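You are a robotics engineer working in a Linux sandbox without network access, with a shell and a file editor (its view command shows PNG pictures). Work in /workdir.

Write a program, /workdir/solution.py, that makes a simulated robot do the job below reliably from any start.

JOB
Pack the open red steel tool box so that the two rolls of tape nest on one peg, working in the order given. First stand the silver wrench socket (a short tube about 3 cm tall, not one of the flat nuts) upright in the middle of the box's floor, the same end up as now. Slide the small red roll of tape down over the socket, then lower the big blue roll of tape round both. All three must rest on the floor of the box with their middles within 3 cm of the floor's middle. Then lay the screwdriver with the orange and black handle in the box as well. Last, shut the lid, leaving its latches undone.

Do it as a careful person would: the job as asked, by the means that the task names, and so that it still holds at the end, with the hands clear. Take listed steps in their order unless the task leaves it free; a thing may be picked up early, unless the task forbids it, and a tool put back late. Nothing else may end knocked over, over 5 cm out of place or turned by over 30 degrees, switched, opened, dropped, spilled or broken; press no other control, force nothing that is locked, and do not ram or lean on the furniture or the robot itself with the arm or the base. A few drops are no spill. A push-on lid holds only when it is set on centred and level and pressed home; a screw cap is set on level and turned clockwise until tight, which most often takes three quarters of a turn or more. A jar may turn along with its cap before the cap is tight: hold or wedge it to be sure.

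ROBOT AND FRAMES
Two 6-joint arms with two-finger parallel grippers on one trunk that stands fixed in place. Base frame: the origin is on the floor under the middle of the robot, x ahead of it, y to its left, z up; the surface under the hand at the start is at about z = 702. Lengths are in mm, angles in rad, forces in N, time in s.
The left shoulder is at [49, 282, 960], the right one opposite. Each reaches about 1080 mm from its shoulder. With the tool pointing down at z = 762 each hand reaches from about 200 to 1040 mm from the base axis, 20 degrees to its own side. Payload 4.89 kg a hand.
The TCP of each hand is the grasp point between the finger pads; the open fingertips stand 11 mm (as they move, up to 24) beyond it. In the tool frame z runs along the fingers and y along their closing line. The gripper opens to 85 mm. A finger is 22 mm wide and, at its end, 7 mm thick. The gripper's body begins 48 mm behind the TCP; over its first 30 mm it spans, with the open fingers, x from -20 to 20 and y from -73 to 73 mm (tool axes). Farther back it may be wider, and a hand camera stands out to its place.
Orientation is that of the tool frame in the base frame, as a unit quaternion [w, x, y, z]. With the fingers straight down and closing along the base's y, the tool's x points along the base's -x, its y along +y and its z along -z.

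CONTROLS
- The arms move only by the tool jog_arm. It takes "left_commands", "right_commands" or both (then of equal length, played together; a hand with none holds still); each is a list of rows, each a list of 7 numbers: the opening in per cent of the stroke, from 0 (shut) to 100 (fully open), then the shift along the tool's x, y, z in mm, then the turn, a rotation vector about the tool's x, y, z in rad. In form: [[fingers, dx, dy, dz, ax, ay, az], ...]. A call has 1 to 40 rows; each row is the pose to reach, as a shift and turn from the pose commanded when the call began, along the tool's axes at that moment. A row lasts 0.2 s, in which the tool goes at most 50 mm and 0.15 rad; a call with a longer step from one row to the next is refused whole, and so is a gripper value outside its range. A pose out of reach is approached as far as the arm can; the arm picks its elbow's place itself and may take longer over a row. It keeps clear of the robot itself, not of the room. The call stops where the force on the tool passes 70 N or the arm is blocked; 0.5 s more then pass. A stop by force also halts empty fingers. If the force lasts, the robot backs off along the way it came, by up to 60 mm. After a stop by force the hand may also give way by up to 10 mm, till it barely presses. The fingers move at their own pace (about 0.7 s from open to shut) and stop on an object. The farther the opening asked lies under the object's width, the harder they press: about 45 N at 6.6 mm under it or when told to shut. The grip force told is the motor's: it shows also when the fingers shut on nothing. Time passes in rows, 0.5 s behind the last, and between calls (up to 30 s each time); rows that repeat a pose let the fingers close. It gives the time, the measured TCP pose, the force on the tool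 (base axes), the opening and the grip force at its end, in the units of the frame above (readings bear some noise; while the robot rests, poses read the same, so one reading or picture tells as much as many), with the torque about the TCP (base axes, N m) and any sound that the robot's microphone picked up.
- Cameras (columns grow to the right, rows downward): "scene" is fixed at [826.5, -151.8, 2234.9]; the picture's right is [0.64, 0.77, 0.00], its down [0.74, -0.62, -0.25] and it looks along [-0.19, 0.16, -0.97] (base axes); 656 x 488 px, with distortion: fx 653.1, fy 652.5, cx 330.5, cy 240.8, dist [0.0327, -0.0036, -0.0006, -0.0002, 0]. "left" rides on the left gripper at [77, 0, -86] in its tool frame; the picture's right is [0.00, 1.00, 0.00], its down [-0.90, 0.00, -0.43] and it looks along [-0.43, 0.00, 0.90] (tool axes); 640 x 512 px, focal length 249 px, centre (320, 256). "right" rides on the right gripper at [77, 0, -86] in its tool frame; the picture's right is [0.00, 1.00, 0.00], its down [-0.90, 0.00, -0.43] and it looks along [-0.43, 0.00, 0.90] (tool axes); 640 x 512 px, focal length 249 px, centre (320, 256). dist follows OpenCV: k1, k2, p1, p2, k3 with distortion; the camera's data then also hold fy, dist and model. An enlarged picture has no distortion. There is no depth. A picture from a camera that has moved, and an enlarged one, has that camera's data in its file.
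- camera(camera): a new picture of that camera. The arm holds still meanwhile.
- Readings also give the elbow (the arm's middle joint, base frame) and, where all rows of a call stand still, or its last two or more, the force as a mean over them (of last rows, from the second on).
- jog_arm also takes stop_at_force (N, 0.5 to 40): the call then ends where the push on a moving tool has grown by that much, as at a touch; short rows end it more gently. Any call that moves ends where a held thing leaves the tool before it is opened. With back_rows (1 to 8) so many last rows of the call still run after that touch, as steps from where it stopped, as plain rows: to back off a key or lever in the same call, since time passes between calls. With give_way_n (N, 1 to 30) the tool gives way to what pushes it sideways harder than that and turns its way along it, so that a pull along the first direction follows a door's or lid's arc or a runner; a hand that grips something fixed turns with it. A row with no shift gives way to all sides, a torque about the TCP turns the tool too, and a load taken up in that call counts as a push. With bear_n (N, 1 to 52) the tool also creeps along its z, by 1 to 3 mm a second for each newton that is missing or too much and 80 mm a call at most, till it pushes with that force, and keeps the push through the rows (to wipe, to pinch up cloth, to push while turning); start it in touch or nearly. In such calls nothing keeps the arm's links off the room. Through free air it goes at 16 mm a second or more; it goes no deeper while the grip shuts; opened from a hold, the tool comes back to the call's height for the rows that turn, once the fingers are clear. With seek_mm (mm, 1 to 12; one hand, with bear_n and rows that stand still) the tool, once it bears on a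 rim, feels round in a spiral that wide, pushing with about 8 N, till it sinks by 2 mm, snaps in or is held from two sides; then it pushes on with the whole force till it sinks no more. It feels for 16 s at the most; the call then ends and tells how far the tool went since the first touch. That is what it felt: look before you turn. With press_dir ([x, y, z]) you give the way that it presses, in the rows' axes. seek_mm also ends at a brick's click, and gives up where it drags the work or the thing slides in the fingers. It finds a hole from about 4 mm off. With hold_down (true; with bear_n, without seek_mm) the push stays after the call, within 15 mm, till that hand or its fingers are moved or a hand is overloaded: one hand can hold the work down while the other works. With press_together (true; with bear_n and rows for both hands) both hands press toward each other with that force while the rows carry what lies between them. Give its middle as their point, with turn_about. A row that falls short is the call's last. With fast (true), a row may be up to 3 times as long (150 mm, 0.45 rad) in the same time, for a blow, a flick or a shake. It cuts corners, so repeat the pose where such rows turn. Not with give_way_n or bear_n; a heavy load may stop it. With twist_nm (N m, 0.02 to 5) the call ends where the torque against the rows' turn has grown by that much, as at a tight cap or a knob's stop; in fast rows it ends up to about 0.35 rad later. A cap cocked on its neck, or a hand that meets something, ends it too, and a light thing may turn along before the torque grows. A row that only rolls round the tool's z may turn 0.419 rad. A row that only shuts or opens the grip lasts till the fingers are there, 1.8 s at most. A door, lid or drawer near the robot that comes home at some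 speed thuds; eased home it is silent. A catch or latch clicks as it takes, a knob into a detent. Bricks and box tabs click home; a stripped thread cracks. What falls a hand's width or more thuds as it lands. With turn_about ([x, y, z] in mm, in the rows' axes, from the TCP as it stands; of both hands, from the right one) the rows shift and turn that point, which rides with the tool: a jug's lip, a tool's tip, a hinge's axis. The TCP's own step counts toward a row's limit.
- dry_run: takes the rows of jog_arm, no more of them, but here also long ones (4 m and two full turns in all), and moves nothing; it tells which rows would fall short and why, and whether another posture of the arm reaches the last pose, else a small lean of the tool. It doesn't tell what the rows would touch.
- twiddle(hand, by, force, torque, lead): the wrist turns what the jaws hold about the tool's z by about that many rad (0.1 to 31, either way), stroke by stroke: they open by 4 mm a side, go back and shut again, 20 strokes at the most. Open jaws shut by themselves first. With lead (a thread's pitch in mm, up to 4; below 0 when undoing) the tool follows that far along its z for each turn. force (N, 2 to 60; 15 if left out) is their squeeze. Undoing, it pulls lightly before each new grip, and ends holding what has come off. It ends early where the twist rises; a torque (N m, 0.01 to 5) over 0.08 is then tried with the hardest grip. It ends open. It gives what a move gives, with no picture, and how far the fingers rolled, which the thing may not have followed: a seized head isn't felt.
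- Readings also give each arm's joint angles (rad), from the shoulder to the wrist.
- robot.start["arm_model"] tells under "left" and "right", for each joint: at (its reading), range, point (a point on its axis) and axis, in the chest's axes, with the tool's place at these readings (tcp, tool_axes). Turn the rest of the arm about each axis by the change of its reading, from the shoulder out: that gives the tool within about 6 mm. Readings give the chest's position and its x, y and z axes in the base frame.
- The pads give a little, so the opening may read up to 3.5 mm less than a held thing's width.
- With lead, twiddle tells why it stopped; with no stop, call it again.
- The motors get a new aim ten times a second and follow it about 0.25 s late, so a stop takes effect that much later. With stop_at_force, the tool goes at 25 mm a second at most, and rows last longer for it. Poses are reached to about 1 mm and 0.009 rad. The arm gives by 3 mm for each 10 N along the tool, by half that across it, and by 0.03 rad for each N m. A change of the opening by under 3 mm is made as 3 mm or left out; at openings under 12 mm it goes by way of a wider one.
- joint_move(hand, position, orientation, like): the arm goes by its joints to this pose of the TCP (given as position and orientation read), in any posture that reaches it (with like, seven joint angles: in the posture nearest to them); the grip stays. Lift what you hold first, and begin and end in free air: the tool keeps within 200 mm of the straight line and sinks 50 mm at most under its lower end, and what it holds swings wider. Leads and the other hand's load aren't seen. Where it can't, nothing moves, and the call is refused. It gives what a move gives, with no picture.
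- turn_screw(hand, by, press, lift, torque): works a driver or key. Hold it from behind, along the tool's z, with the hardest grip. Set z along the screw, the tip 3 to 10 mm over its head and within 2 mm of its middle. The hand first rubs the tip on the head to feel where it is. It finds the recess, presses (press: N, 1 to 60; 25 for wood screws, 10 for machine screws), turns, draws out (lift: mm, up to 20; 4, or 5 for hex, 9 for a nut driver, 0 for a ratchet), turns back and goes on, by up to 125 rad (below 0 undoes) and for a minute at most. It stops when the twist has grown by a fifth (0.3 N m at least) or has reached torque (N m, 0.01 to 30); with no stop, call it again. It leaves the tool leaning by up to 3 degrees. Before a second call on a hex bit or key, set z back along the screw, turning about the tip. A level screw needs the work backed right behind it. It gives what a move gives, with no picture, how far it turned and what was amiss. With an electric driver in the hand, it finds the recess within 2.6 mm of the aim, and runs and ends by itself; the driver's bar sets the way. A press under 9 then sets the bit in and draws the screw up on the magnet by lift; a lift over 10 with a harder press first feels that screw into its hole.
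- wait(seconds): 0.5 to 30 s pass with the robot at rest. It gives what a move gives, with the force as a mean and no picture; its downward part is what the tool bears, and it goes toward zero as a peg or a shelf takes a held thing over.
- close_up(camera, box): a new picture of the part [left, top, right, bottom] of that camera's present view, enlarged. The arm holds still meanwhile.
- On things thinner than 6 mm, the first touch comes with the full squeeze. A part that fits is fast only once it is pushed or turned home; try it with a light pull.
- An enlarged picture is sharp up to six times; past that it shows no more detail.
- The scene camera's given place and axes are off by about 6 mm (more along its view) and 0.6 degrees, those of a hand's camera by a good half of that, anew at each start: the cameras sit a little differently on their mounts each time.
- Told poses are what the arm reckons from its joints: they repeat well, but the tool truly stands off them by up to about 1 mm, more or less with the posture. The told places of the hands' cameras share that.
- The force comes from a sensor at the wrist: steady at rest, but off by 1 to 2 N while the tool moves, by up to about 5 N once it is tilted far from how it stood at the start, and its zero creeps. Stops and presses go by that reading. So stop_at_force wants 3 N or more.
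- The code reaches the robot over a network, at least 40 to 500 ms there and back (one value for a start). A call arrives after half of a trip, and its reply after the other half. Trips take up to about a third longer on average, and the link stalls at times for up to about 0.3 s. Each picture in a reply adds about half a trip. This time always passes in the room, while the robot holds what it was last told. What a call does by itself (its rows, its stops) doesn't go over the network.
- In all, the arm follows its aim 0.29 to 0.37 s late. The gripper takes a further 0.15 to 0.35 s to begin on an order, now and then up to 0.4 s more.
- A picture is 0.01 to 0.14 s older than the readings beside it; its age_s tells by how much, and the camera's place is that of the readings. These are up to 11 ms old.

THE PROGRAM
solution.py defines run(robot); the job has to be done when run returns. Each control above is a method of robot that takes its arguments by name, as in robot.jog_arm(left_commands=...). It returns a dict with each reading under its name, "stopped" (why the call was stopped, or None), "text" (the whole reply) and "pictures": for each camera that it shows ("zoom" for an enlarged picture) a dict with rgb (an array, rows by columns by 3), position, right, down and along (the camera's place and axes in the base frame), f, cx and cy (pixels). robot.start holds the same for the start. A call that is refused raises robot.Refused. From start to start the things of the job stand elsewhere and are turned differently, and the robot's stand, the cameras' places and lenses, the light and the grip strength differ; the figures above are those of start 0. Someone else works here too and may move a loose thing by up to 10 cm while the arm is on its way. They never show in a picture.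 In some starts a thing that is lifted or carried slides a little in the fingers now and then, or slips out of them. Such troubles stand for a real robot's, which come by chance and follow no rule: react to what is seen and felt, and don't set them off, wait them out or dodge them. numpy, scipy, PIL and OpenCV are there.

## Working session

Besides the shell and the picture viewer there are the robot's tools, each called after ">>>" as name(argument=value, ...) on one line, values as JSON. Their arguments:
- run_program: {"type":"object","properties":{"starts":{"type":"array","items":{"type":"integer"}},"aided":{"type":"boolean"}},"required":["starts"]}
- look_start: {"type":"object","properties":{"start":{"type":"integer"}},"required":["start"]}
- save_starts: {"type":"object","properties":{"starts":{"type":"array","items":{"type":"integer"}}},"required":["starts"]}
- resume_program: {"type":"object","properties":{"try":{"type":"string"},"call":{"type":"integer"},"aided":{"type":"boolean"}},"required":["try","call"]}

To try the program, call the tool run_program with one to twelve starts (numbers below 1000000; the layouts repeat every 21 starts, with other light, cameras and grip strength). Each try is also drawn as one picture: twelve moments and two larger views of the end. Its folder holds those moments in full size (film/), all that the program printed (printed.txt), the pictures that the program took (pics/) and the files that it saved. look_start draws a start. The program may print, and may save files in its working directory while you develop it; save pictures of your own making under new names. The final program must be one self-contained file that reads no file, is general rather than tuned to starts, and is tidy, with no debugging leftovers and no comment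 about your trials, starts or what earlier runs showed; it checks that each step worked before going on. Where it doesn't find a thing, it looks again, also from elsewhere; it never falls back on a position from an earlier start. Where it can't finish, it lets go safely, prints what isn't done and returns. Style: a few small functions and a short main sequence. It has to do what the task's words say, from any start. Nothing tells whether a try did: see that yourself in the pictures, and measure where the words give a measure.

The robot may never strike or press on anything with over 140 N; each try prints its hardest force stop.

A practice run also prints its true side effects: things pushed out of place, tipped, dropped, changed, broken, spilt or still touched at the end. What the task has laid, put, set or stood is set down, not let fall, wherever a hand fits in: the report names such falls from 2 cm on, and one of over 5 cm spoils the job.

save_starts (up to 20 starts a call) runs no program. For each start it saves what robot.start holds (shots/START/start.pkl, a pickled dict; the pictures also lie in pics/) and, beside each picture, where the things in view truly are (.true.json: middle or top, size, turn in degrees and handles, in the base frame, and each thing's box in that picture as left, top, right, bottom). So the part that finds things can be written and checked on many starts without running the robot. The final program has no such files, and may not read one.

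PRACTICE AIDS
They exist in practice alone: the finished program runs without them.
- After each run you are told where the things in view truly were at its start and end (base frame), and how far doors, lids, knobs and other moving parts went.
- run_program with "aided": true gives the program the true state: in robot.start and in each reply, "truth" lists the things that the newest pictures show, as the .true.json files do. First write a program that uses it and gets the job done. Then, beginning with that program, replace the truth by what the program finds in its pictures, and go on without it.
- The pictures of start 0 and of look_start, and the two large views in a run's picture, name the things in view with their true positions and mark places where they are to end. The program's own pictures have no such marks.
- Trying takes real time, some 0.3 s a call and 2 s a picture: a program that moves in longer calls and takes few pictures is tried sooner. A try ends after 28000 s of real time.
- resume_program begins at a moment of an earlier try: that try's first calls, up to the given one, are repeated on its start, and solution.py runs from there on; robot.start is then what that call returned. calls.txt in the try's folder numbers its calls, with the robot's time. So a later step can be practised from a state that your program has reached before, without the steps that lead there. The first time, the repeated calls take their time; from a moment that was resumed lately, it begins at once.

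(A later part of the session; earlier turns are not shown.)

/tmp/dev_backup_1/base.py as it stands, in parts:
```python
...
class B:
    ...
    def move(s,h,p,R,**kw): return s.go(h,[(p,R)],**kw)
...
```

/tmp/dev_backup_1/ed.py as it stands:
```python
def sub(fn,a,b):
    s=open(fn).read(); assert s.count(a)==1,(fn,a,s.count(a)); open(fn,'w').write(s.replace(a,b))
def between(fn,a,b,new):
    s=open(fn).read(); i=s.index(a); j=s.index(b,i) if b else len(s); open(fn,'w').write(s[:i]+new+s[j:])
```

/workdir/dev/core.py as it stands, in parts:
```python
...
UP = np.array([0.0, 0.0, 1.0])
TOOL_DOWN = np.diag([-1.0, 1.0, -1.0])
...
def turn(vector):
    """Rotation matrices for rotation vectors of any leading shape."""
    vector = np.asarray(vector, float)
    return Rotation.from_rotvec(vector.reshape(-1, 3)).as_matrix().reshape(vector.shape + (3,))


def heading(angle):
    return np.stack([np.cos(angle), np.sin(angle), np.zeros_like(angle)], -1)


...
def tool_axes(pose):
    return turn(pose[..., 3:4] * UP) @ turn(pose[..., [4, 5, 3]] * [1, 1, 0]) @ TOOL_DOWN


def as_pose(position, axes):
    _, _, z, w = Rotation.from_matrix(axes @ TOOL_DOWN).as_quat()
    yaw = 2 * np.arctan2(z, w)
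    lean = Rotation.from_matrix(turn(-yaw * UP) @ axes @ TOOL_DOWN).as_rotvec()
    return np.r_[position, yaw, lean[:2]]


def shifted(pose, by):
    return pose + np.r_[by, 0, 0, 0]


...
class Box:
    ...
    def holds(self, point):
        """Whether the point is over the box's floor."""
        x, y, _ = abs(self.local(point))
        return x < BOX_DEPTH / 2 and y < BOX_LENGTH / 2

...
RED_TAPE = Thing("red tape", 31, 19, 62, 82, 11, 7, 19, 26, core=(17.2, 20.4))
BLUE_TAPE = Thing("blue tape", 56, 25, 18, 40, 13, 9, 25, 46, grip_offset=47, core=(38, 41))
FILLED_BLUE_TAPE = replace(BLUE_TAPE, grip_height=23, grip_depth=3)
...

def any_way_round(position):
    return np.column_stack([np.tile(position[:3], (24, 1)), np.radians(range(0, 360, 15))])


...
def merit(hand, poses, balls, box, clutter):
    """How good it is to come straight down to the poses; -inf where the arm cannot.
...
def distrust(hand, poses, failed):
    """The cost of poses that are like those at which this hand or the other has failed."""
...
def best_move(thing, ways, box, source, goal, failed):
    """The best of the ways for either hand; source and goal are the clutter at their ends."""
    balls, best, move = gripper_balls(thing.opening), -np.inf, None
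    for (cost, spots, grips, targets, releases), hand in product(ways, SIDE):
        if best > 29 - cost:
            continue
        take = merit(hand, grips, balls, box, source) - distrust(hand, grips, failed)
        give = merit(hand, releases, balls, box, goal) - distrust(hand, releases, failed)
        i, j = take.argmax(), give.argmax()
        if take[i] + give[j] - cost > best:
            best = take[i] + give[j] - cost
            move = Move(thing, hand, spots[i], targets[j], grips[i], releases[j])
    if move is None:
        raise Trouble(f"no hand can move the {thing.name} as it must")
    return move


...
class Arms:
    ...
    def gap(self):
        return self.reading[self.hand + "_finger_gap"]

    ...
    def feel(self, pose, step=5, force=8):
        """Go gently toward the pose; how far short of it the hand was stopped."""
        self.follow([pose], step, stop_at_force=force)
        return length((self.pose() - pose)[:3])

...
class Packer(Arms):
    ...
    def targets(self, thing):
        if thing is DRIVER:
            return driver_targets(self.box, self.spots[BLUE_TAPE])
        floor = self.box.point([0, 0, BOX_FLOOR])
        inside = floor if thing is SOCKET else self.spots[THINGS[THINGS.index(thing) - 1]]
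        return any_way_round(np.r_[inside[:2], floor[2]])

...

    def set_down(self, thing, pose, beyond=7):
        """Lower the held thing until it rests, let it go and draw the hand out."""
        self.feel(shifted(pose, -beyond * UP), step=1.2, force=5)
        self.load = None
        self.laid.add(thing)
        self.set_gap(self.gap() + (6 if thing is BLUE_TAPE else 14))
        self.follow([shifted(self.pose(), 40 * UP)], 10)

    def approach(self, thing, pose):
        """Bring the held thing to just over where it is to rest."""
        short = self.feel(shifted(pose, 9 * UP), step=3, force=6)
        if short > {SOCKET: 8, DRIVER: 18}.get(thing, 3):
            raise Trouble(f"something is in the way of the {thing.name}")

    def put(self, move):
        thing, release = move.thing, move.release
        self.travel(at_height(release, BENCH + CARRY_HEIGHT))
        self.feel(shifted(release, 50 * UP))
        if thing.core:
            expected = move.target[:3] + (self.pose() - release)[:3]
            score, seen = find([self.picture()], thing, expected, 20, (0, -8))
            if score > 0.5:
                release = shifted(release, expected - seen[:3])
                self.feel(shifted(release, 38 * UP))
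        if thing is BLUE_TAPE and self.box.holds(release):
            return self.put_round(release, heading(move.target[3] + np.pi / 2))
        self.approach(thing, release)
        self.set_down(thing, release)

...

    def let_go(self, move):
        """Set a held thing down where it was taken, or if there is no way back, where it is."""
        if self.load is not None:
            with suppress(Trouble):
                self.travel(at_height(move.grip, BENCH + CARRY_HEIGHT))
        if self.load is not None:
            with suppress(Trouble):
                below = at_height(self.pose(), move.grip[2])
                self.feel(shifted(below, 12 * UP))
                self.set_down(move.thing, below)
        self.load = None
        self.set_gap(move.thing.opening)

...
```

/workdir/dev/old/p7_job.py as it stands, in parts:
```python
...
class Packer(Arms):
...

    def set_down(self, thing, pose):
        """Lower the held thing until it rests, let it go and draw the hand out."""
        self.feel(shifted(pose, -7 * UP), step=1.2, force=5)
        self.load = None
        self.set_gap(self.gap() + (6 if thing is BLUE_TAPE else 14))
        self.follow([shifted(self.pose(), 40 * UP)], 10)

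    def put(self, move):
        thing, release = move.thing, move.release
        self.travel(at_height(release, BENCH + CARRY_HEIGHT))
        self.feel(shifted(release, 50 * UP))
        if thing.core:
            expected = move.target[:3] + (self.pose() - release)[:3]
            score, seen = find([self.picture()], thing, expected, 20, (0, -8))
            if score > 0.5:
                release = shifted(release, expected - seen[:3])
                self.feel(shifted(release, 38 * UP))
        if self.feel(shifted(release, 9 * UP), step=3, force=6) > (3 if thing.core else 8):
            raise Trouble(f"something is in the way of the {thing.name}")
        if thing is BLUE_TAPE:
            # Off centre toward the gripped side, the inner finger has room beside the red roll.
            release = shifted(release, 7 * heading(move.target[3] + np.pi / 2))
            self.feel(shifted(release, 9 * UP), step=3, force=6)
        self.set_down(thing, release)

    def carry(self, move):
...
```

>>> resume_program(try="037_start64", call=194, aided=true)

```text
start 64: the program ran to its end; ended at 467 s after 1 calls; force stops 0; side effects: tape roll is still touched; insulating tape is still touched; picture: runs/040_start64/film.png
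truly, at the start (base frame, mm): socket middle [388.0, -216.0, 716.0], turned 9.0 degrees; red tool box top [789.0, 189.0, 705.0], turned -91.0 degrees; insulating tape middle [391.0, -371.0, 711.0], turned 125.0 degrees; masking tape middle [574.0, -435.0, 714.0], turned 64.0 degrees; cross screwdriver middle [532.0, -148.0, 717.0], turned 63.0 degrees; tool box lid middle [955.0, 185.0, 896.0], turned to 100.0 degrees (shut 0.0, open 100.0); crimper anvil middle [624.0, 276.0, 819.0], slid to -0.0 (shut 0.0, open 11.0); rubber mallet middle [494.0, 247.0, 732.0], turned -127.0 degrees; left tool box latch middle [649.0, 332.0, 754.0], turned to 55.3 degrees (shut 0.0, open 60.0); crimper jaws middle [588.0, 272.0, 728.0], turned to -0.0 degrees (shut 0.0, open 6.0); right tool box latch middle [642.0, 53.0, 752.0], turned to 60.0 degrees (shut 0.0, open 60.0); corner bead crimper middle [604.0, 416.0, 746.0], turned -84.0 degrees; fuel bottle cap middle [700.0, -700.0, 886.0], turned -90.0 degrees; red tool box middle [789.0, 189.0, 740.0], turned -91.0 degrees
truly, at the end (base frame, mm): socket middle [791.0, 188.0, 719.0], turned 44.0 degrees; red tool box top [789.0, 189.0, 705.0], turned -91.0 degrees; insulating tape middle [792.0, 184.0, 714.0], turned 169.0 degrees; masking tape middle [792.0, 190.0, 722.0], turned 92.0 degrees; cross screwdriver middle [532.0, -148.0, 717.0], turned 63.0 degrees; tool box lid middle [955.0, 185.0, 896.0], turned to 100.0 degrees (shut 0.0, open 100.0); red tool box middle [789.0, 189.0, 740.0], turned -91.0 degrees; crimper jaws middle [588.0, 272.0, 728.0], turned to -0.0 degrees (shut 0.0, open 6.0); corner bead crimper middle [604.0, 416.0, 746.0], turned -84.0 degrees; right tool box latch middle [642.0, 53.0,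 752.0], turned to 60.0 degrees (shut 0.0, open 60.0); rubber mallet middle [494.0, 247.0, 732.0], turned -127.0 degrees; green brake pad box lid middle [846.0, 542.0, 763.0], turned to -0.0 degrees (shut 0.0, open 150.0); blue brake pad box middle [706.0, 539.0, 732.0], turned -84.0 degrees; green brake pad box middle [876.0, 543.0, 737.0], turned -90.0 degrees; blue brake pad box lid middle [683.0, 537.0, 756.0], turned to -0.0 degrees (shut 0.0, open 150.0); white hub carton right flap middle [1066.0, 423.0, 827.0], turned to 175.0 degrees (shut -90.0, open 176.0)
truly, parts that move: tool box lid turns from 0 (shut) to 100 (open) degrees: 100 at the start, 100 to 100 on the way, 100 at the end; crimper anvil slides from 0 (shut) to 11 (open) mm: -0 at the start, -0 to -0 on the way, -0 at the end; left tool box latch turns from 0 (shut) to 60 (open) degrees: 55.3 at the start, 55.3 to 55.3 on the way, 55.3 at the end; crimper jaws turns from 0 (shut) to 6 (open) degrees: -0 at the start, -0 to -0 on the way, -0 at the end; right tool box latch turns from 0 (shut) to 60 (open) degrees: 60 at the start, 60 to 60 on the way, 60 at the end; green brake pad box lid turns from 0 (shut) to 150 (open) degrees: -0 at the start, -0 to -0 on the way, -0 at the end; blue brake pad box lid turns from 0 (shut) to 150 (open) degrees: -0 at the start, -0 to -0 on the way, -0 at the end; white hub carton right flap turns from -90 (shut) to 176 (open) degrees: 175 at the start, 175 to 175 on the way, 175 at the end
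None time: 466.6
left_position: [793.2, 237.7, 741.9]
left_orientation: [-0.002, 0.002, 0.999, 0.041]
left_force: [-0.3, -0.6, 2.2]
left_mean force: [0.0, -0.12, 1.97]
left_ft_torque: [-0.23, -0.01, 0.0]
l
[ 7.932e+02  2.377e+02  7.419e+02 -0.000e+00  8.000e-02  0.000e+00] 25.1 [-0.3, -0.6, 2.2] 1.2
{'name': 'socket', 'centre': [791.0, 188.0, 719.0], 'size': [24.0, 21.0, 28.0], 'yaw': 44.0, 'tilt': 0, 'foot_top_z': [705.0, 733.0]}
{'name': 'insulating tape', 'centre': [792.0, 184.0, 714.0], 'size': [62.0, 62.0, 19.0], 'yaw': 169.0, 'tilt': 0, 'foot_top_z': [705.0, 724.0]}
{'name': 'masking tape', 'centre': [792.0, 190.0, 722.0], 'size': [112.0, 112.0, 25.0], 'yaw': 92.0, 'tilt': 5, 'foot_top_z': [705.0, 739.0]}
```

>>> resume_program(try="037_start64", call=195, aided=true)

```text
start 64: the program ran to its end; ended at 469 s after 1 calls; force stops 0; side effects: tape roll is still touched; insulating tape is still touched; picture: runs/041_start64/film.png
truly, at the start (base frame, mm): socket middle [388.0, -216.0, 716.0], turned 9.0 degrees; red tool box top [789.0, 189.0, 705.0], turned -91.0 degrees; insulating tape middle [391.0, -371.0, 711.0], turned 125.0 degrees; masking tape middle [574.0, -435.0, 714.0], turned 64.0 degrees; cross screwdriver middle [532.0, -148.0, 717.0], turned 63.0 degrees; tool box lid middle [955.0, 185.0, 896.0], turned to 100.0 degrees (shut 0.0, open 100.0); crimper anvil middle [624.0, 276.0, 819.0], slid to -0.0 (shut 0.0, open 11.0); rubber mallet middle [494.0, 247.0, 732.0], turned -127.0 degrees; left tool box latch middle [649.0, 332.0, 754.0], turned to 55.3 degrees (shut 0.0, open 60.0); crimper jaws middle [588.0, 272.0, 728.0], turned to -0.0 degrees (shut 0.0, open 6.0); right tool box latch middle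 [642.0, 53.0, 752.0], turned to 60.0 degrees (shut 0.0, open 60.0); corner bead crimper middle [604.0, 416.0, 746.0], turned -84.0 degrees; fuel bottle cap middle [700.0, -700.0, 886.0], turned -90.0 degrees; red tool box middle [789.0, 189.0, 740.0], turned -91.0 degrees
truly, at the end (base frame, mm): socket middle [791.0, 188.0, 719.0], turned 44.0 degrees; red tool box top [789.0, 189.0, 705.0], turned -91.0 degrees; insulating tape middle [792.0, 186.0, 749.0], turned 169.0 degrees; masking tape middle [793.0, 192.0, 757.0], turned 92.0 degrees; cross screwdriver middle [532.0, -148.0, 717.0], turned 63.0 degrees; tool box lid middle [955.0, 185.0, 896.0], turned to 100.0 degrees (shut 0.0, open 100.0); red tool box middle [789.0, 189.0, 740.0], turned -91.0 degrees; crimper anvil middle [624.0, 276.0, 819.0], slid to -0.0 (shut 0.0, open 11.0); crimper jaws middle [588.0, 272.0, 728.0], turned to -0.0 degrees (shut 0.0, open 6.0); corner bead crimper middle [604.0, 416.0, 746.0], turned -84.0 degrees; right tool box latch middle [642.0, 53.0, 752.0], turned to 60.0 degrees (shut 0.0, open 60.0); rubber mallet middle [494.0, 247.0, 732.0], turned -127.0 degrees; green brake pad box lid middle [846.0, 542.0, 763.0], turned to -0.0 degrees (shut 0.0, open 150.0); blue brake pad box middle [706.0, 539.0, 732.0], turned -84.0 degrees; blue brake pad box lid middle [683.0, 537.0, 756.0], turned to -0.0 degrees (shut 0.0, open 150.0); green brake pad box middle [876.0, 543.0, 737.0], turned -90.0 degrees
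truly, parts that move: tool box lid turns from 0 (shut) to 100 (open) degrees: 100 at the start, 100 to 100 on the way, 100 at the end; crimper anvil slides from 0 (shut) to 11 (open) mm: -0 at the start, -0 to -0 on the way, -0 at the end; left tool box latch turns from 0 (shut) to 60 (open) degrees: 55.3 at the start, 55.3 to 55.3 on the way, 55.3 at the end; crimper jaws turns from 0 (shut) to 6 (open) degrees: -0 at the start, -0 to -0 on the way, -0 at the end; right tool box latch turns from 0 (shut) to 60 (open) degrees: 60 at the start, 60 to 60 on the way, 60 at the end; green brake pad box lid turns from 0 (shut) to 150 (open) degrees: -0 at the start, -0 to -0 on the way, -0 at the end; blue brake pad box lid turns from 0 (shut) to 150 (open) degrees: -0 at the start, -0 to -0 on the way, -0 at the end
None time: 468.8
left_position: [793.0, 238.1, 780.4]
left_orientation: [-0.002, 0.002, 0.999, 0.044]
left_force: [0.2, 0.3, -2.3]
left_ft_torque: [0.05, 0.03, -0.01]
left_finger_gap: 24.8
left_grip_force:
[ 7.930e+02  2.381e+02  7.804e+02 -0.000e+00  9.000e-02  0.000e+00] 24.8 [0.2, 0.3, -2.3] 0.0
{'name': 'socket', 'centre': [791.0, 188.0, 719.0], 'size': [24.0, 21.0, 28.0], 'yaw': 44.0, 'tilt': 0, 'foot_top_z': [705.0, 733.0]}
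{'name': 'insulating tape', 'centre': [792.0, 186.0, 749.0], 'size': [62.0, 62.0, 19.0], 'yaw': 169.0, 'tilt': 8, 'foot_top_z': [735.0, 763.0]}
{'name': 'masking tape', 'centre': [792.0, 192.0, 757.0], 'size': [112.0, 112.0, 25.0], 'yaw': 92.0, 'tilt': 10, 'foot_top_z': [735.0, 780.0]}
```

```bash
cd /workdir; grep -h "find 1v blue tape" runs/0[123]*_start*/out.txt | awk '{print}' | grep -E " 7[3-9][0-9]\.[0-9] 0.00\]\)" | sed -E 's/.*\(([0-9.]+) \[[0-9. -]+ ([0-9.]+) 0.00\]\) TRUE \[.*, ([0-9.]+)\] tilt ([0-9]+).*/\2 \3 \4/' | sort | uniq -c | sort -k3 | awk '{printf "%s×(%s %s t%s)  ",$1,$2,$3,$4}'; echo; grep -n "def still_there" -A14 dev/p5_find.py; grep -n "^def find(" -A32 dev/p5_find.py
```

```text
1×(309 #147 tfind)  1×(369 #184 tfind)  1×(743.1 755.0 t0)  1×(749.1 761.0 t1)  1×(748.2 761.0 t5)  1×(750.3 763.0 t0)  1×(750.5 763.0 t0)  1×(752.3 764.0 t0)  1×(752.3 764.0 t1)  1×(752.4 765.0 t0)  1×(753.1 765.0 t0)  1×(753.2 765.0 t0)  1×(754.2 765.0 t0)  1×(753.1 766.0 t0)  1×(753.5 766.0 t0)  1×(753.8 766.0 t0)  1×(754.1 766.0 t0)  1×(754.6 766.0 t0)  1×(754.7 766.0 t0)  1×(755.3 766.0 t0)  3×(754.4 766.0 t0)  1×(754.9 766.0 t1)  1×(755.0 766.0 t1)  1×(755.0 767.0 t0)  1×(755.4 767.0 t0)  1×(755.8 767.0 t0)  1×(756.2 767.0 t0)  2×(755.3 767.0 t0)  1×(755.3 767.0 t1)  1×(755.4 767.0 t1)  1×(755.9 767.0 t1)  1×(756.0 767.0 t1)  1×(754.7 767.0 t180)  1×(754.5 768.0 t0)  1×(756.0 768.0 t0)  2×(754.8 768.0 t0)  1×(755.4 768.0 t1)  
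97:def still_there(view, thing, spot):
98-    """Whether a single close view shows the thing at its spot; the socket shows by its edges."""
99-    if thing is not SOCKET:
100-        score, seen = find([view], thing, spot, 25)
101-        return score > 0.4 and apart(seen, spot) < (12 if thing is DRIVER else 5)
102-    grid = level_grid(spot[:3] + 16 * UP, 40, 0.7)
103-    tone = np.log(np.nan_to_num(view.sample(grid).mean(-1)) + 8)
104-    edges = abs(blur(tone, 1) - blur(tone, 3))
105-    return edges[apart(grid, spot) < 11].mean() > 0.03
106-
107-
108-def slopes(views, spot, height):
109-    """How the brightness slopes in each view, round a point at that height over the spot."""
110-    grid = level_grid(spot[:3] + height * UP, 21, 0.5)
111-    tones = [np.log(np.nan_to_num(view.sample(grid).mean(-1)) + 20) for view in views]
81:def find(views, thing, middle, reach, rises=(0,)):
82-    """The score and the spot of the thing: first roughly, then finely in place and height."""
83-    def best(middle, rises, *search):
84-        return max((match for rise in rises
85-                    for match in matches(views, thing, middle[:3] + rise * UP, *search)), key=first)
86-
87-    turns = np.radians(np.arange(0, 360, 10) if thing is DRIVER else [0])
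88-    score, spot = best(middle, rises, reach, 3 if thing is DRIVER else 1.5, turns)
89-    if thing is SOCKET:
90-        return best(spot, (0,), 4, 1)
91-    for step in (6, 2, 1):
92-        turns = spot[3] + np.radians([0, -0.7 * step, 0.7 * step] if thing is DRIVER else [0])
93-        score, spot = best(spot, (0, -step, step) if len(rises) > 1 else (0,), 6, 0.5, turns)
94-    return score, spot
95-
96-
97-def still_there(view, thing, spot):
98-    """Whether a single close view shows the thing at its spot; the socket shows by its edges."""
99-    if thing is not SOCKET:
100-        score, seen = find([view], thing, spot, 25)
101-        return score > 0.4 and apart(seen, spot) < (12 if thing is DRIVER else 5)
102-    grid = level_grid(spot[:3] + 16 * UP, 40, 0.7)
103-    tone = np.log(np.nan_to_num(view.sample(grid).mean(-1)) + 8)
104-    edges = abs(blur(tone, 1) - blur(tone, 3))
105-    return edges[apart(grid, spot) < 11].mean() > 0.03
106-
107-
108-def slopes(views, spot, height):
109-    """How the brightness slopes in each view, round a point at that height over the spot."""
110-    grid = level_grid(spot[:3] + height * UP, 21, 0.5)
111-    tones = [np.log(np.nan_to_num(view.sample(grid).mean(-1)) + 20) for view in views]
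112-    return np.array([np.dstack(np.gradient(blur(tone, 1))) for tone in tones])
113-
```

```bash
cd /workdir/dev; cat ed.py; cat > /tmp/e.py <<'E'
from ed import *
sub('p1_geom.py','''    _, _, z, w = Rotation.from_matrix(axes @ TOOL_DOWN).as_quat()
    yaw = 2 * np.arctan2(z, w)
    lean = Rotation.from_matrix(turn(-yaw * UP) @ axes @ TOOL_DOWN).as_rotvec()
    return np.r_[position, yaw, lean[:2]]
''','''    quaternion = Rotation.from_matrix(axes @ TOOL_DOWN).as_quat()
    yaw = 2 * np.arctan2(quaternion[..., 2:3], quaternion[..., 3:])
    lean = Rotation.from_matrix(turn(-yaw * UP) @ axes @ TOOL_DOWN).as_rotvec()
    return np.concatenate([position, yaw, lean[..., :2]], -1)
''')
sub('p2_plan.py','''56, 25, 18, 40, 13, 9, 25''','''56, 25, 18, 40, 17, 7, 25''')
sub('p2_plan.py','''def any_way_round(position):''','''def on_far_edge(releases, targets):
    """The poses that rest the blue roll on its far edge alone.

    The inner finger then stays above the red roll; between the two it would wedge them.
    """
    outward = heading(targets[..., 3] + np.pi / 2)
    tilt = turn(0.14 * np.cross(outward, UP))
    edge = targets[..., :3] - BLUE_TAPE.radius * outward
    position = edge + (tilt @ (releases[..., :3] - edge)[..., None])[..., 0]
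    return as_pose(position, tilt @ tool_axes(releases))


def any_way_round(position):''')
sub('p2_plan.py','''        give = merit(hand, releases, balls, box, goal) - distrust(hand, releases, failed)
''','''        give = merit(hand, releases, balls, box, goal)
        if thing is BLUE_TAPE:
            give = np.minimum(give, merit(hand, on_far_edge(releases, targets), balls, box, goal))
        give -= distrust(hand, releases, failed)
''')
sub('p7_job.py','''    def set_down(self, thing, pose, beyond=7):
        """Lower the held thing until it rests, let it go and draw the hand out."""
        self.feel(shifted(pose, -beyond * UP), step=1.2, force=5)''','''    def set_down(self, thing, pose):
        """Lower the held thing until it rests, let it go and draw the hand out."""
        self.feel(shifted(pose, (0 if thing is BLUE_TAPE else -7) * UP), step=1.2, force=5)''')
sub('p7_job.py','self.gap() + (6 if thing is BLUE_TAPE else 14)','self.gap() + 14')
between('p7_job.py','        if thing is BLUE_TAPE and self.box.holds(release):','    def let_go(','''        if thing is BLUE_TAPE:
            release = on_far_edge(release, move.target)
        self.approach(thing, release)
        self.set_down(thing, release)

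''')
E
PYTHONPATH=. python /tmp/e.py; sh mk.sh; grep -n "    def put(" -B22 -A22 core.py; grep -n "FILLED\|best_move" core.py
```

```text
def sub(fn,a,b):
    s=open(fn).read(); assert s.count(a)==1,(fn,a,s.count(a)); open(fn,'w').write(s.replace(a,b))
def between(fn,a,b,new):
    s=open(fn).read(); i=s.index(a); j=s.index(b,i) if b else len(s); open(fn,'w').write(s[:i]+new+s[j:])
1064-        self.handled.add(thing)
1065-        if (self.feel(move.grip) > thing.grip_depth / 2
1066-                or not thing.width - 5 < self.set_gap(0) < thing.opening - 8):
1067-            raise Trouble(f"the {thing.name} could not be gripped")
1068-        self.laid.discard(thing)
1069-        middles, radii = thing.balls(spot)
1070-        self.load = np.column_stack([(middles - move.grip[:3]) @ tool_axes(move.grip), radii])
1071-
1072-    def set_down(self, thing, pose):
1073-        """Lower the held thing until it rests, let it go and draw the hand out."""
1074-        self.feel(shifted(pose, (0 if thing is BLUE_TAPE else -7) * UP), step=1.2, force=5)
1075-        self.load = None
1076-        self.laid.add(thing)
1077-        self.set_gap(self.gap() + 14)
1078-        self.follow([shifted(self.pose(), 40 * UP)], 10)
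1079-
1080-    def approach(self, thing, pose):
1081-        """Bring the held thing to just over where it is to rest."""
1082-        short = self.feel(shifted(pose, 9 * UP), step=3, force=6)
1083-        if short > {SOCKET: 8, DRIVER: 18}.get(thing, 3):
1084-            raise Trouble(f"something is in the way of the {thing.name}")
1085-
1086:    def put(self, move):
1087-        thing, release = move.thing, move.release
1088-        self.travel(at_height(release, BENCH + CARRY_HEIGHT))
1089-        self.feel(shifted(release, 50 * UP))
1090-        if thing.core:
1091-            expected = move.target[:3] + (self.pose() - release)[:3]
1092-            score, seen = find([self.picture()], thing, expected, 20, (0, -8))
1093-            if score > 0.5:
1094-                release = shifted(release, expected - seen[:3])
1095-                self.feel(shifted(release, 38 * UP))
1096-        if thing is BLUE_TAPE:
1097-            release = on_far_edge(release, move.target)
1098-        self.approach(thing, release)
1099-        self.set_down(thing, release)
1100-
1101-    def let_go(self, move):
1102-        """Set a held thing down where it was taken, or if there is no way back, where it is."""
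1103-        if self.load is not None:
1104-            with suppress(Trouble):
1105-                self.travel(at_height(move.grip, BENCH + CARRY_HEIGHT))
1106-        if self.load is not None:
1107-            with suppress(Trouble):
1108-                below = at_height(self.pose(), move.grip[2])
288:FILLED_BLUE_TAPE = replace(BLUE_TAPE, grip_height=23, grip_depth=3)
399:def best_move(thing, ways, box, source, goal, failed):
1130:            thing = FILLED_BLUE_TAPE
1142:        self.carry(best_move(thing, ways, self.box, clutter, clutter, self.failed))
1152:            self.carry(best_move(thing, ways, self.box, clutter, home, self.failed))
1163:        self.carry(best_move(SOCKET, ways, self.box, clutter, there, self.failed))
```

```bash
cd /workdir; cat > solution.py <<'E'
import sys; sys.path.insert(0,'/workdir/dev'); import harness
def run(robot): harness.run(robot)
E
ls dev/detail dev/chaos.json
```

```text
dev/detail
ls: cannot access 'dev/chaos.json': No such file or directory
```

>>> run_program(starts=[72,73,74,75,76,77,78], aided=true)

```text
start 72: the program ran to its end; ended at 1142 s after 568 calls; force stops 0; side effects: socket was dropped, not set down; socket was let fall 8 cm into its place; picture: runs/042_start72/film.png
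truly, at the start (base frame, mm): socket middle [383.0, -89.0, 716.0], turned -48.0 degrees; red tool box top [789.0, 189.0, 705.0], turned -91.0 degrees; insulating tape middle [525.0, -191.0, 711.0], turned -79.0 degrees; masking tape middle [385.0, -374.0, 714.0], turned -25.0 degrees; cross screwdriver middle [408.0, -30.0, 717.0], turned -2.0 degrees; tool box lid middle [955.0, 185.0, 896.0], turned to 100.0 degrees (shut 0.0, open 100.0); crimper anvil middle [624.0, 276.0, 819.0], slid to -0.0 (shut 0.0, open 11.0); spark plugs carton middle [665.0, -125.0, 729.0], turned -99.0 degrees; right tool box latch middle [642.0, 53.0, 752.0], turned to 60.0 degrees (shut 0.0, open 60.0)
truly, at the end (base frame, mm): cross screwdriver middle [746.0, 264.0, 720.0], turned -121.0 degrees; tool box lid middle [788.0, 189.0, 799.0], turned to -0.0 degrees (shut 0.0, open 100.0); fuel bottle cap middle [700.0, -700.0, 886.0], turned -90.0 degrees
truly, parts that move: tool box lid turns from 0 (shut) to 100 (open) degrees: 100 at the start, -0 to 100 on the way, -0 at the end; crimper anvil slides from 0 (shut) to 11 (open) mm: -0 at the start, -0 to -0 on the way, -0 at the end; right tool box latch turns from 0 (shut) to 60 (open) degrees: 60 at the start, 60 to 60 on the way, 60 at the end; left tool box latch turns from 0 (shut) to 60 (open) degrees: 55.3 at the start, 55.3 to 55.4 on the way, 55.3 at the end; crimper jaws turns from 0 (shut) to 6 (open) degrees: -0 at the start, -0 to -0 on the way, -0 at the end; white hub carton right flap turns from -90 (shut) to 176 (open) degrees: 175 at the start, 175 to 175 on the way, 175 at the end; blue brake pad box lid turns from 0 (shut) to 150 (open) degrees: -0 at the start, -0 to -0 on the way, -0 at the end;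 green brake pad box lid turns from 0 (shut) to 150 (open) degrees: -0 at the start, -0 to -0 on the way, -0 at the end

start 73: the program ran to its end; ended at 714 s after 276 calls; force stops 0; side effects: none; picture: runs/042_start73/film.png
truly, at the start (base frame, mm): socket middle [499.0, 64.0, 716.0], turned -104.0 degrees; red tool box top [724.0, 228.0, 705.0], turned 89.0 degrees; insulating tape middle [323.0, 6.0, 711.0], turned 26.0 degrees; masking tape middle [483.0, -244.0, 714.0], turned -40.0 degrees; cross screwdriver middle [340.0, 80.0, 717.0], turned 0.0 degrees; tool box lid middle [558.0, 233.0, 896.0], turned to 100.0 degrees (shut 0.0, open 100.0); crimper anvil middle [518.0, 344.0, 819.0], slid to -0.0 (shut 0.0, open 11.0); spark plugs carton middle [565.0, -75.0, 729.0], turned -99.0 degrees; rubber mallet middle [394.0, 303.0, 732.0], turned -126.0 degrees; crimper jaws middle [483.0, 339.0, 728.0], turned to -0.0 degrees (shut 0.0, open 6.0); corner bead crimper middle [495.0, 484.0, 746.0], turned -82.0 degrees
truly, at the end (base frame, mm): socket middle [724.0, 224.0, 719.0], turned -15.0 degrees; red tool box top [724.0, 228.0, 705.0], turned 88.0 degrees; insulating tape middle [722.0, 225.0, 714.0], turned 71.0 degrees; masking tape middle [722.0, 225.0, 717.0], turned 61.0 degrees; tool box lid middle [725.0, 228.0, 799.0], turned to -0.0 degrees (shut 0.0, open 100.0); fuel bottle cap middle [600.0, -650.0, 886.0], turned -90.0 degrees
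truly, parts that move: tool box lid turns from 0 (shut) to 100 (open) degrees: 100 at the start, -0 to 100 on the way, -0 at the end; crimper anvil slides from 0 (shut) to 11 (open) mm: -0 at the start, -0 to -0 on the way, -0 at the end; crimper jaws turns from 0 (shut) to 6 (open) degrees: -0 at the start, -0 to -0 on the way, -0 at the end; left tool box latch turns from 0 (shut) to 60 (open) degrees: 60 at the start, 60 to 60 on the way, 60 at the end; right tool box latch turns from 0 (shut) to 60 (open) degrees: 60 at the start, 60 to 60 on the way, 60 at the end; white hub carton right flap turns from -90 (shut) to 176 (open) degrees: 175 at the start, 175 to 175 on the way, 175 at the end

start 74: the program ran to its end; ended at 576 s after 235 calls; force stops 0; side effects: none; picture: runs/042_start74/film.png
truly, at the start (base frame, mm): socket middle [458.0, -186.0, 716.0], turned 39.0 degrees; red tool box top [739.0, 189.0, 705.0], turned -91.0 degrees; insulating tape middle [312.0, -145.0, 711.0], turned 52.0 degrees; masking tape middle [305.0, -281.0, 714.0], turned 170.0 degrees; cross screwdriver middle [252.0, 16.0, 717.0], turned 90.0 degrees; tool box lid middle [905.0, 186.0, 896.0], turned to 100.0 degrees (shut 0.0, open 100.0); crimper anvil middle [574.0, 276.0, 819.0], slid to -0.0 (shut 0.0, open 11.0); rubber mallet middle [444.0, 247.0, 732.0], turned -127.0 degrees; left tool box latch middle [599.0, 332.0, 754.0], turned to 55.3 degrees (shut 0.0, open 60.0); crimper jaws middle [538.0, 272.0, 728.0], turned to -0.0 degrees (shut 0.0, open 6.0); right tool box latch middle [592.0, 53.0, 752.0], turned to 60.0 degrees (shut 0.0, open 60.0); spark plugs carton middle [615.0, -125.0, 729.0], turned -99.0 degrees; corner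 bead crimper middle [554.0, 416.0, 746.0], turned -84.0 degrees
truly, at the end (base frame, mm): cross screwdriver middle [737.0, 273.0, 720.0], turned -151.0 degrees; tool box lid middle [738.0, 189.0, 799.0], turned to -0.0 degrees (shut 0.0, open 100.0); fuel bottle cap middle [650.0, -700.0, 886.0], turned -90.0 degrees
truly, parts that move: tool box lid turns from 0 (shut) to 100 (open) degrees: 100 at the start, -0 to 100 on the way, -0 at the end; crimper anvil slides from 0 (shut) to 11 (open) mm: -0 at the start, -0 to -0 on the way, -0 at the end; left tool box latch turns from 0 (shut) to 60 (open) degrees: 55.3 at the start, 55.3 to 55.5 on the way, 55.5 at the end; crimper jaws turns from 0 (shut) to 6 (open) degrees: -0 at the start, -0 to -0 on the way, -0 at the end; right tool box latch turns from 0 (shut) to 60 (open) degrees: 60 at the start, 60 to 60 on the way, 60 at the end; white hub carton right flap turns from -90 (shut) to 176 (open) degrees: 175 at the start, 175 to 175 on the way, 175 at the end; green brake pad box lid turns from 0 (shut) to 150 (open) degrees: -0 at the start, -0 to -0 on the way, -0 at the end; blue brake pad box lid turns from 0 (shut) to 150 (open) degrees: -0 at the start, -0 to -0 on the way, -0 at the end

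start 75: the program ran to its end; ended at 558 s after 237 calls; force stops 0; side effects: none; picture: runs/042_start75/film.png
truly, at the start (base frame, mm): socket middle [277.0, -207.0, 716.0], turned 101.0 degrees; red tool box top [739.0, 189.0, 705.0], turned -91.0 degrees; insulating tape middle [297.0, -115.0, 711.0], turned 87.0 degrees; masking tape middle [409.0, -296.0, 714.0], turned 67.0 degrees; cross screwdriver middle [418.0, 2.0, 717.0], turned -17.0 degrees; tool box lid middle [905.0, 186.0, 896.0], turned to 100.0 degrees (shut 0.0, open 100.0); crimper anvil middle [574.0, 276.0, 819.0], slid to -0.0 (shut 0.0, open 11.0); rubber mallet middle [444.0, 247.0, 732.0], turned -127.0 degrees; left tool box latch middle [599.0, 332.0, 754.0], turned to 55.3 degrees (shut 0.0, open 60.0); crimper jaws middle [538.0, 272.0, 728.0], turned to -0.0 degrees (shut 0.0, open 6.0); right tool box latch middle [592.0, 53.0, 752.0], turned to 60.0 degrees (shut 0.0, open 60.0); corner bead crimper middle [554.0, 416.0, 746.0], turned -84.0 degrees; spark plugs carton middle [615.0, -125.0, 729.0], turned -99.0 degrees; red tool box middle [739.0, 189.0, 740.0], turned -91.0 degrees
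truly, at the end (base frame, mm): socket middle [738.0, 191.0, 719.0], turned 165.0 degrees; red tool box top [739.0, 189.0, 705.0], turned -91.0 degrees; insulating tape middle [738.0, 191.0, 714.0], turned 87.0 degrees; masking tape middle [739.0, 189.0, 717.0], turned 96.0 degrees; tool box lid middle [738.0, 189.0, 799.0], turned to -0.0 degrees (shut 0.0, open 100.0); fuel bottle cap middle [650.0, -700.0, 886.0], turned -90.0 degrees
truly, parts that move: tool box lid turns from 0 (shut) to 100 (open) degrees: 100 at the start, -0 to 100 on the way, -0 at the end; crimper anvil slides from 0 (shut) to 11 (open) mm: -0 at the start, -0 to -0 on the way, -0 at the end; left tool box latch turns from 0 (shut) to 60 (open) degrees: 55.3 at the start, 55.3 to 55.5 on the way, 55.5 at the end; crimper jaws turns from 0 (shut) to 6 (open) degrees: -0 at the start, -0 to -0 on the way, -0 at the end; right tool box latch turns from 0 (shut) to 60 (open) degrees: 60 at the start, 60 to 60 on the way, 60 at the end; white hub carton right flap turns from -90 (shut) to 176 (open) degrees: 175 at the start, 175 to 175 on the way, 175 at the end; green brake pad box lid turns from 0 (shut) to 150 (open) degrees: -0 at the start, -0 to -0 on the way, -0 at the end; blue brake pad box lid turns from 0 (shut) to 150 (open) degrees: -0 at the start, -0 to -0 on the way, -0 at the end

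start 76: the program ran to its end; ended at 609 s after 280 calls; force stops 0; side effects: none; picture: runs/042_start76/film.png
truly, at the start (base frame, mm): socket middle [276.0, -134.0, 716.0], turned -175.0 degrees; red tool box top [739.0, 140.0, 705.0], turned -91.0 degrees; insulating tape middle [376.0, -458.0, 711.0], turned -91.0 degrees; masking tape middle [523.0, -352.0, 714.0], turned -66.0 degrees; cross screwdriver middle [398.0, -69.0, 717.0], turned -41.0 degrees; tool box lid middle [905.0, 136.0, 896.0], turned to 100.0 degrees (shut 0.0, open 100.0); crimper anvil middle [574.0, 226.0, 819.0], slid to -0.0 (shut 0.0, open 11.0); right tool box latch middle [592.0, 3.0, 752.0], turned to 60.0 degrees (shut 0.0, open 60.0); crimper jaws middle [538.0, 222.0, 728.0], turned to -0.0 degrees (shut 0.0, open 6.0); left tool box latch middle [599.0, 283.0, 754.0], turned to 55.3 degrees (shut 0.0, open 60.0); rubber mallet middle [444.0, 197.0, 732.0], turned -127.0 degrees; red tool box middle [739.0, 140.0, 740.0], turned -91.0 degrees; corner bead crimper middle [554.0, 366.0, 746.0], turned -84.0 degrees
truly, at the end (base frame, mm): socket middle [740.0, 142.0, 719.0], turned 175.0 degrees; red tool box top [738.0, 140.0, 705.0], turned -91.0 degrees; insulating tape middle [741.0, 142.0, 714.0], turned -106.0 degrees; masking tape middle [741.0, 140.0, 717.0], turned -35.0 degrees; tool box lid middle [738.0, 139.0, 799.0], turned to -0.0 degrees (shut 0.0, open 100.0); fuel bottle cap middle [650.0, -750.0, 886.0], turned -90.0 degrees
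truly, parts that move: tool box lid turns from 0 (shut) to 100 (open) degrees: 100 at the start, -0 to 100 on the way, -0 at the end; crimper anvil slides from 0 (shut) to 11 (open) mm: -0 at the start, -0 to -0 on the way, -0 at the end; right tool box latch turns from 0 (shut) to 60 (open) degrees: 60 at the start, 60 to 60 on the way, 60 at the end; crimper jaws turns from 0 (shut) to 6 (open) degrees: -0 at the start, -0 to -0 on the way, -0 at the end; left tool box latch turns from 0 (shut) to 60 (open) degrees: 55.3 at the start, 55.1 to 55.4 on the way, 55.2 at the end; white hub carton right flap turns from -90 (shut) to 176 (open) degrees: 175 at the start, 175 to 175 on the way, 175 at the end; green brake pad box lid turns from 0 (shut) to 150 (open) degrees: -0 at the start, -0 to -0 on the way, -0 at the end; blue brake pad box lid turns from 0 (shut) to 150 (open) degrees: -0 at the start, -0 to -0 on the way, -0 at the end

start 77: the program ran to its end; ended at 864 s after 431 calls; force stops 0; side effects: none; picture: runs/042_start77/film.png
truly, at the start (base frame, mm): socket middle [222.0, -198.0, 716.0], turned 6.0 degrees; red tool box top [689.0, 189.0, 705.0], turned -91.0 degrees; insulating tape middle [307.0, -49.0, 711.0], turned -11.0 degrees; masking tape middle [612.0, -310.0, 714.0], turned -177.0 degrees; cross screwdriver middle [384.0, 26.0, 717.0], turned 5.0 degrees; tool box lid middle [855.0, 186.0, 896.0], turned to 100.0 degrees (shut 0.0, open 100.0); crimper anvil middle [524.0, 276.0, 819.0], slid to -0.0 (shut 0.0, open 11.0); left tool box latch middle [549.0, 332.0, 754.0], turned to 55.3 degrees (shut 0.0, open 60.0); spark plugs carton middle [565.0, -125.0, 729.0], turned -99.0 degrees; corner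 bead crimper middle [504.0, 416.0, 746.0], turned -84.0 degrees; crimper jaws middle [488.0, 272.0, 728.0], turned to -0.0 degrees (shut 0.0, open 6.0); red tool box middle [689.0, 189.0, 740.0], turned -91.0 degrees; rubber mallet middle [394.0, 247.0, 732.0], turned -127.0 degrees; blue brake pad box lid middle [583.0, 537.0, 756.0], turned to -0.0 degrees (shut 0.0, open 150.0); rubber stamp middle [820.0, -190.0, 741.0], turned -80.0 degrees; green brake pad box lid middle [746.0, 542.0, 763.0], turned to -0.0 degrees (shut 0.0, open 150.0)
truly, at the end (base frame, mm): cross screwdriver middle [647.0, 265.0, 720.0], turned -121.0 degrees; tool box lid middle [688.0, 189.0, 799.0], turned to -0.0 degrees (shut 0.0, open 100.0); fuel bottle cap middle [600.0, -700.0, 886.0], turned -90.0 degrees; fuel bottle middle [600.0, -700.0, 797.0], turned -90.0 degrees
truly, parts that move: tool box lid turns from 0 (shut) to 100 (open) degrees: 100 at the start, -0 to 100 on the way, -0 at the end; crimper anvil slides from 0 (shut) to 11 (open) mm: -0 at the start, -0 to -0 on the way, -0 at the end; left tool box latch turns from 0 (shut) to 60 (open) degrees: 55.3 at the start, 55.3 to 55.5 on the way, 55.5 at the end; crimper jaws turns from 0 (shut) to 6 (open) degrees: -0 at the start, -0 to -0 on the way, -0 at the end; blue brake pad box lid turns from 0 (shut) to 150 (open) degrees: -0 at the start, -0 to -0 on the way, -0 at the end; green brake pad box lid turns from 0 (shut) to 150 (open) degrees: -0 at the start, -0 to -0 on the way, -0 at the end; right tool box latch turns from 0 (shut) to 60 (open) degrees: 60 at the start, 60 to 60 on the way, 60 at the end; white hub carton right flap turns from -90 (shut) to 176 (open) degrees: 175 at the start, 175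 to 175 on the way, 175 at the end

start 78: the program ran to its end; ended at 550 s after 235 calls; force stops 0; side effects: none; picture: runs/042_start78/film.png
truly, at the start (base frame, mm): socket middle [348.0, 10.0, 716.0], turned -42.0 degrees; red tool box top [739.0, 240.0, 705.0], turned -91.0 degrees; insulating tape middle [513.0, -32.0, 711.0], turned -88.0 degrees; masking tape middle [391.0, -257.0, 714.0], turned 56.0 degrees; cross screwdriver middle [390.0, 80.0, 717.0], turned 0.0 degrees; tool box lid middle [905.0, 236.0, 896.0], turned to 100.0 degrees (shut 0.0, open 100.0); crimper anvil middle [574.0, 326.0, 819.0], slid to -0.0 (shut 0.0, open 11.0); left tool box latch middle [599.0, 383.0, 754.0], turned to 55.3 degrees (shut 0.0, open 60.0); spark plugs carton middle [615.0, -75.0, 729.0], turned -99.0 degrees; rubber mallet middle [444.0, 297.0, 732.0], turned -127.0 degrees; crimper jaws middle [538.0, 322.0, 728.0], turned to -0.0 degrees (shut 0.0, open 6.0); right tool box latch middle [592.0, 103.0, 752.0], turned to 60.0 degrees (shut 0.0, open 60.0)
truly, at the end (base frame, mm): cross screwdriver middle [736.0, 322.0, 720.0], turned -150.0 degrees; tool box lid middle [738.0, 239.0, 799.0], turned to -0.0 degrees (shut 0.0, open 100.0); fuel bottle cap middle [650.0, -650.0, 886.0], turned -90.0 degrees
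truly, parts that move: tool box lid turns from 0 (shut) to 100 (open) degrees: 100 at the start, -0 to 100 on the way, -0 at the end; crimper anvil slides from 0 (shut) to 11 (open) mm: -0 at the start, -0 to -0 on the way, -0 at the end; left tool box latch turns from 0 (shut) to 60 (open) degrees: 55.3 at the start, 55.3 to 55.5 on the way, 55.5 at the end; crimper jaws turns from 0 (shut) to 6 (open) degrees: -0 at the start, -0 to -0 on the way, -0 at the end; right tool box latch turns from 0 (shut) to 60 (open) degrees: 60 at the start, 60 to 60 on the way, 60 at the end; white hub carton right flap turns from -90 (shut) to 176 (open) degrees: 175 at the start, 175 to 175 on the way, 175 at the end; green brake pad box lid turns from 0 (shut) to 150 (open) degrees: -0 at the start, -0 to -0 on the way, -0 at the end; blue brake pad box lid turns from 0 (shut) to 150 (open) degrees: -0 at the start, -0 to -0 on the way, -0 at the end
```

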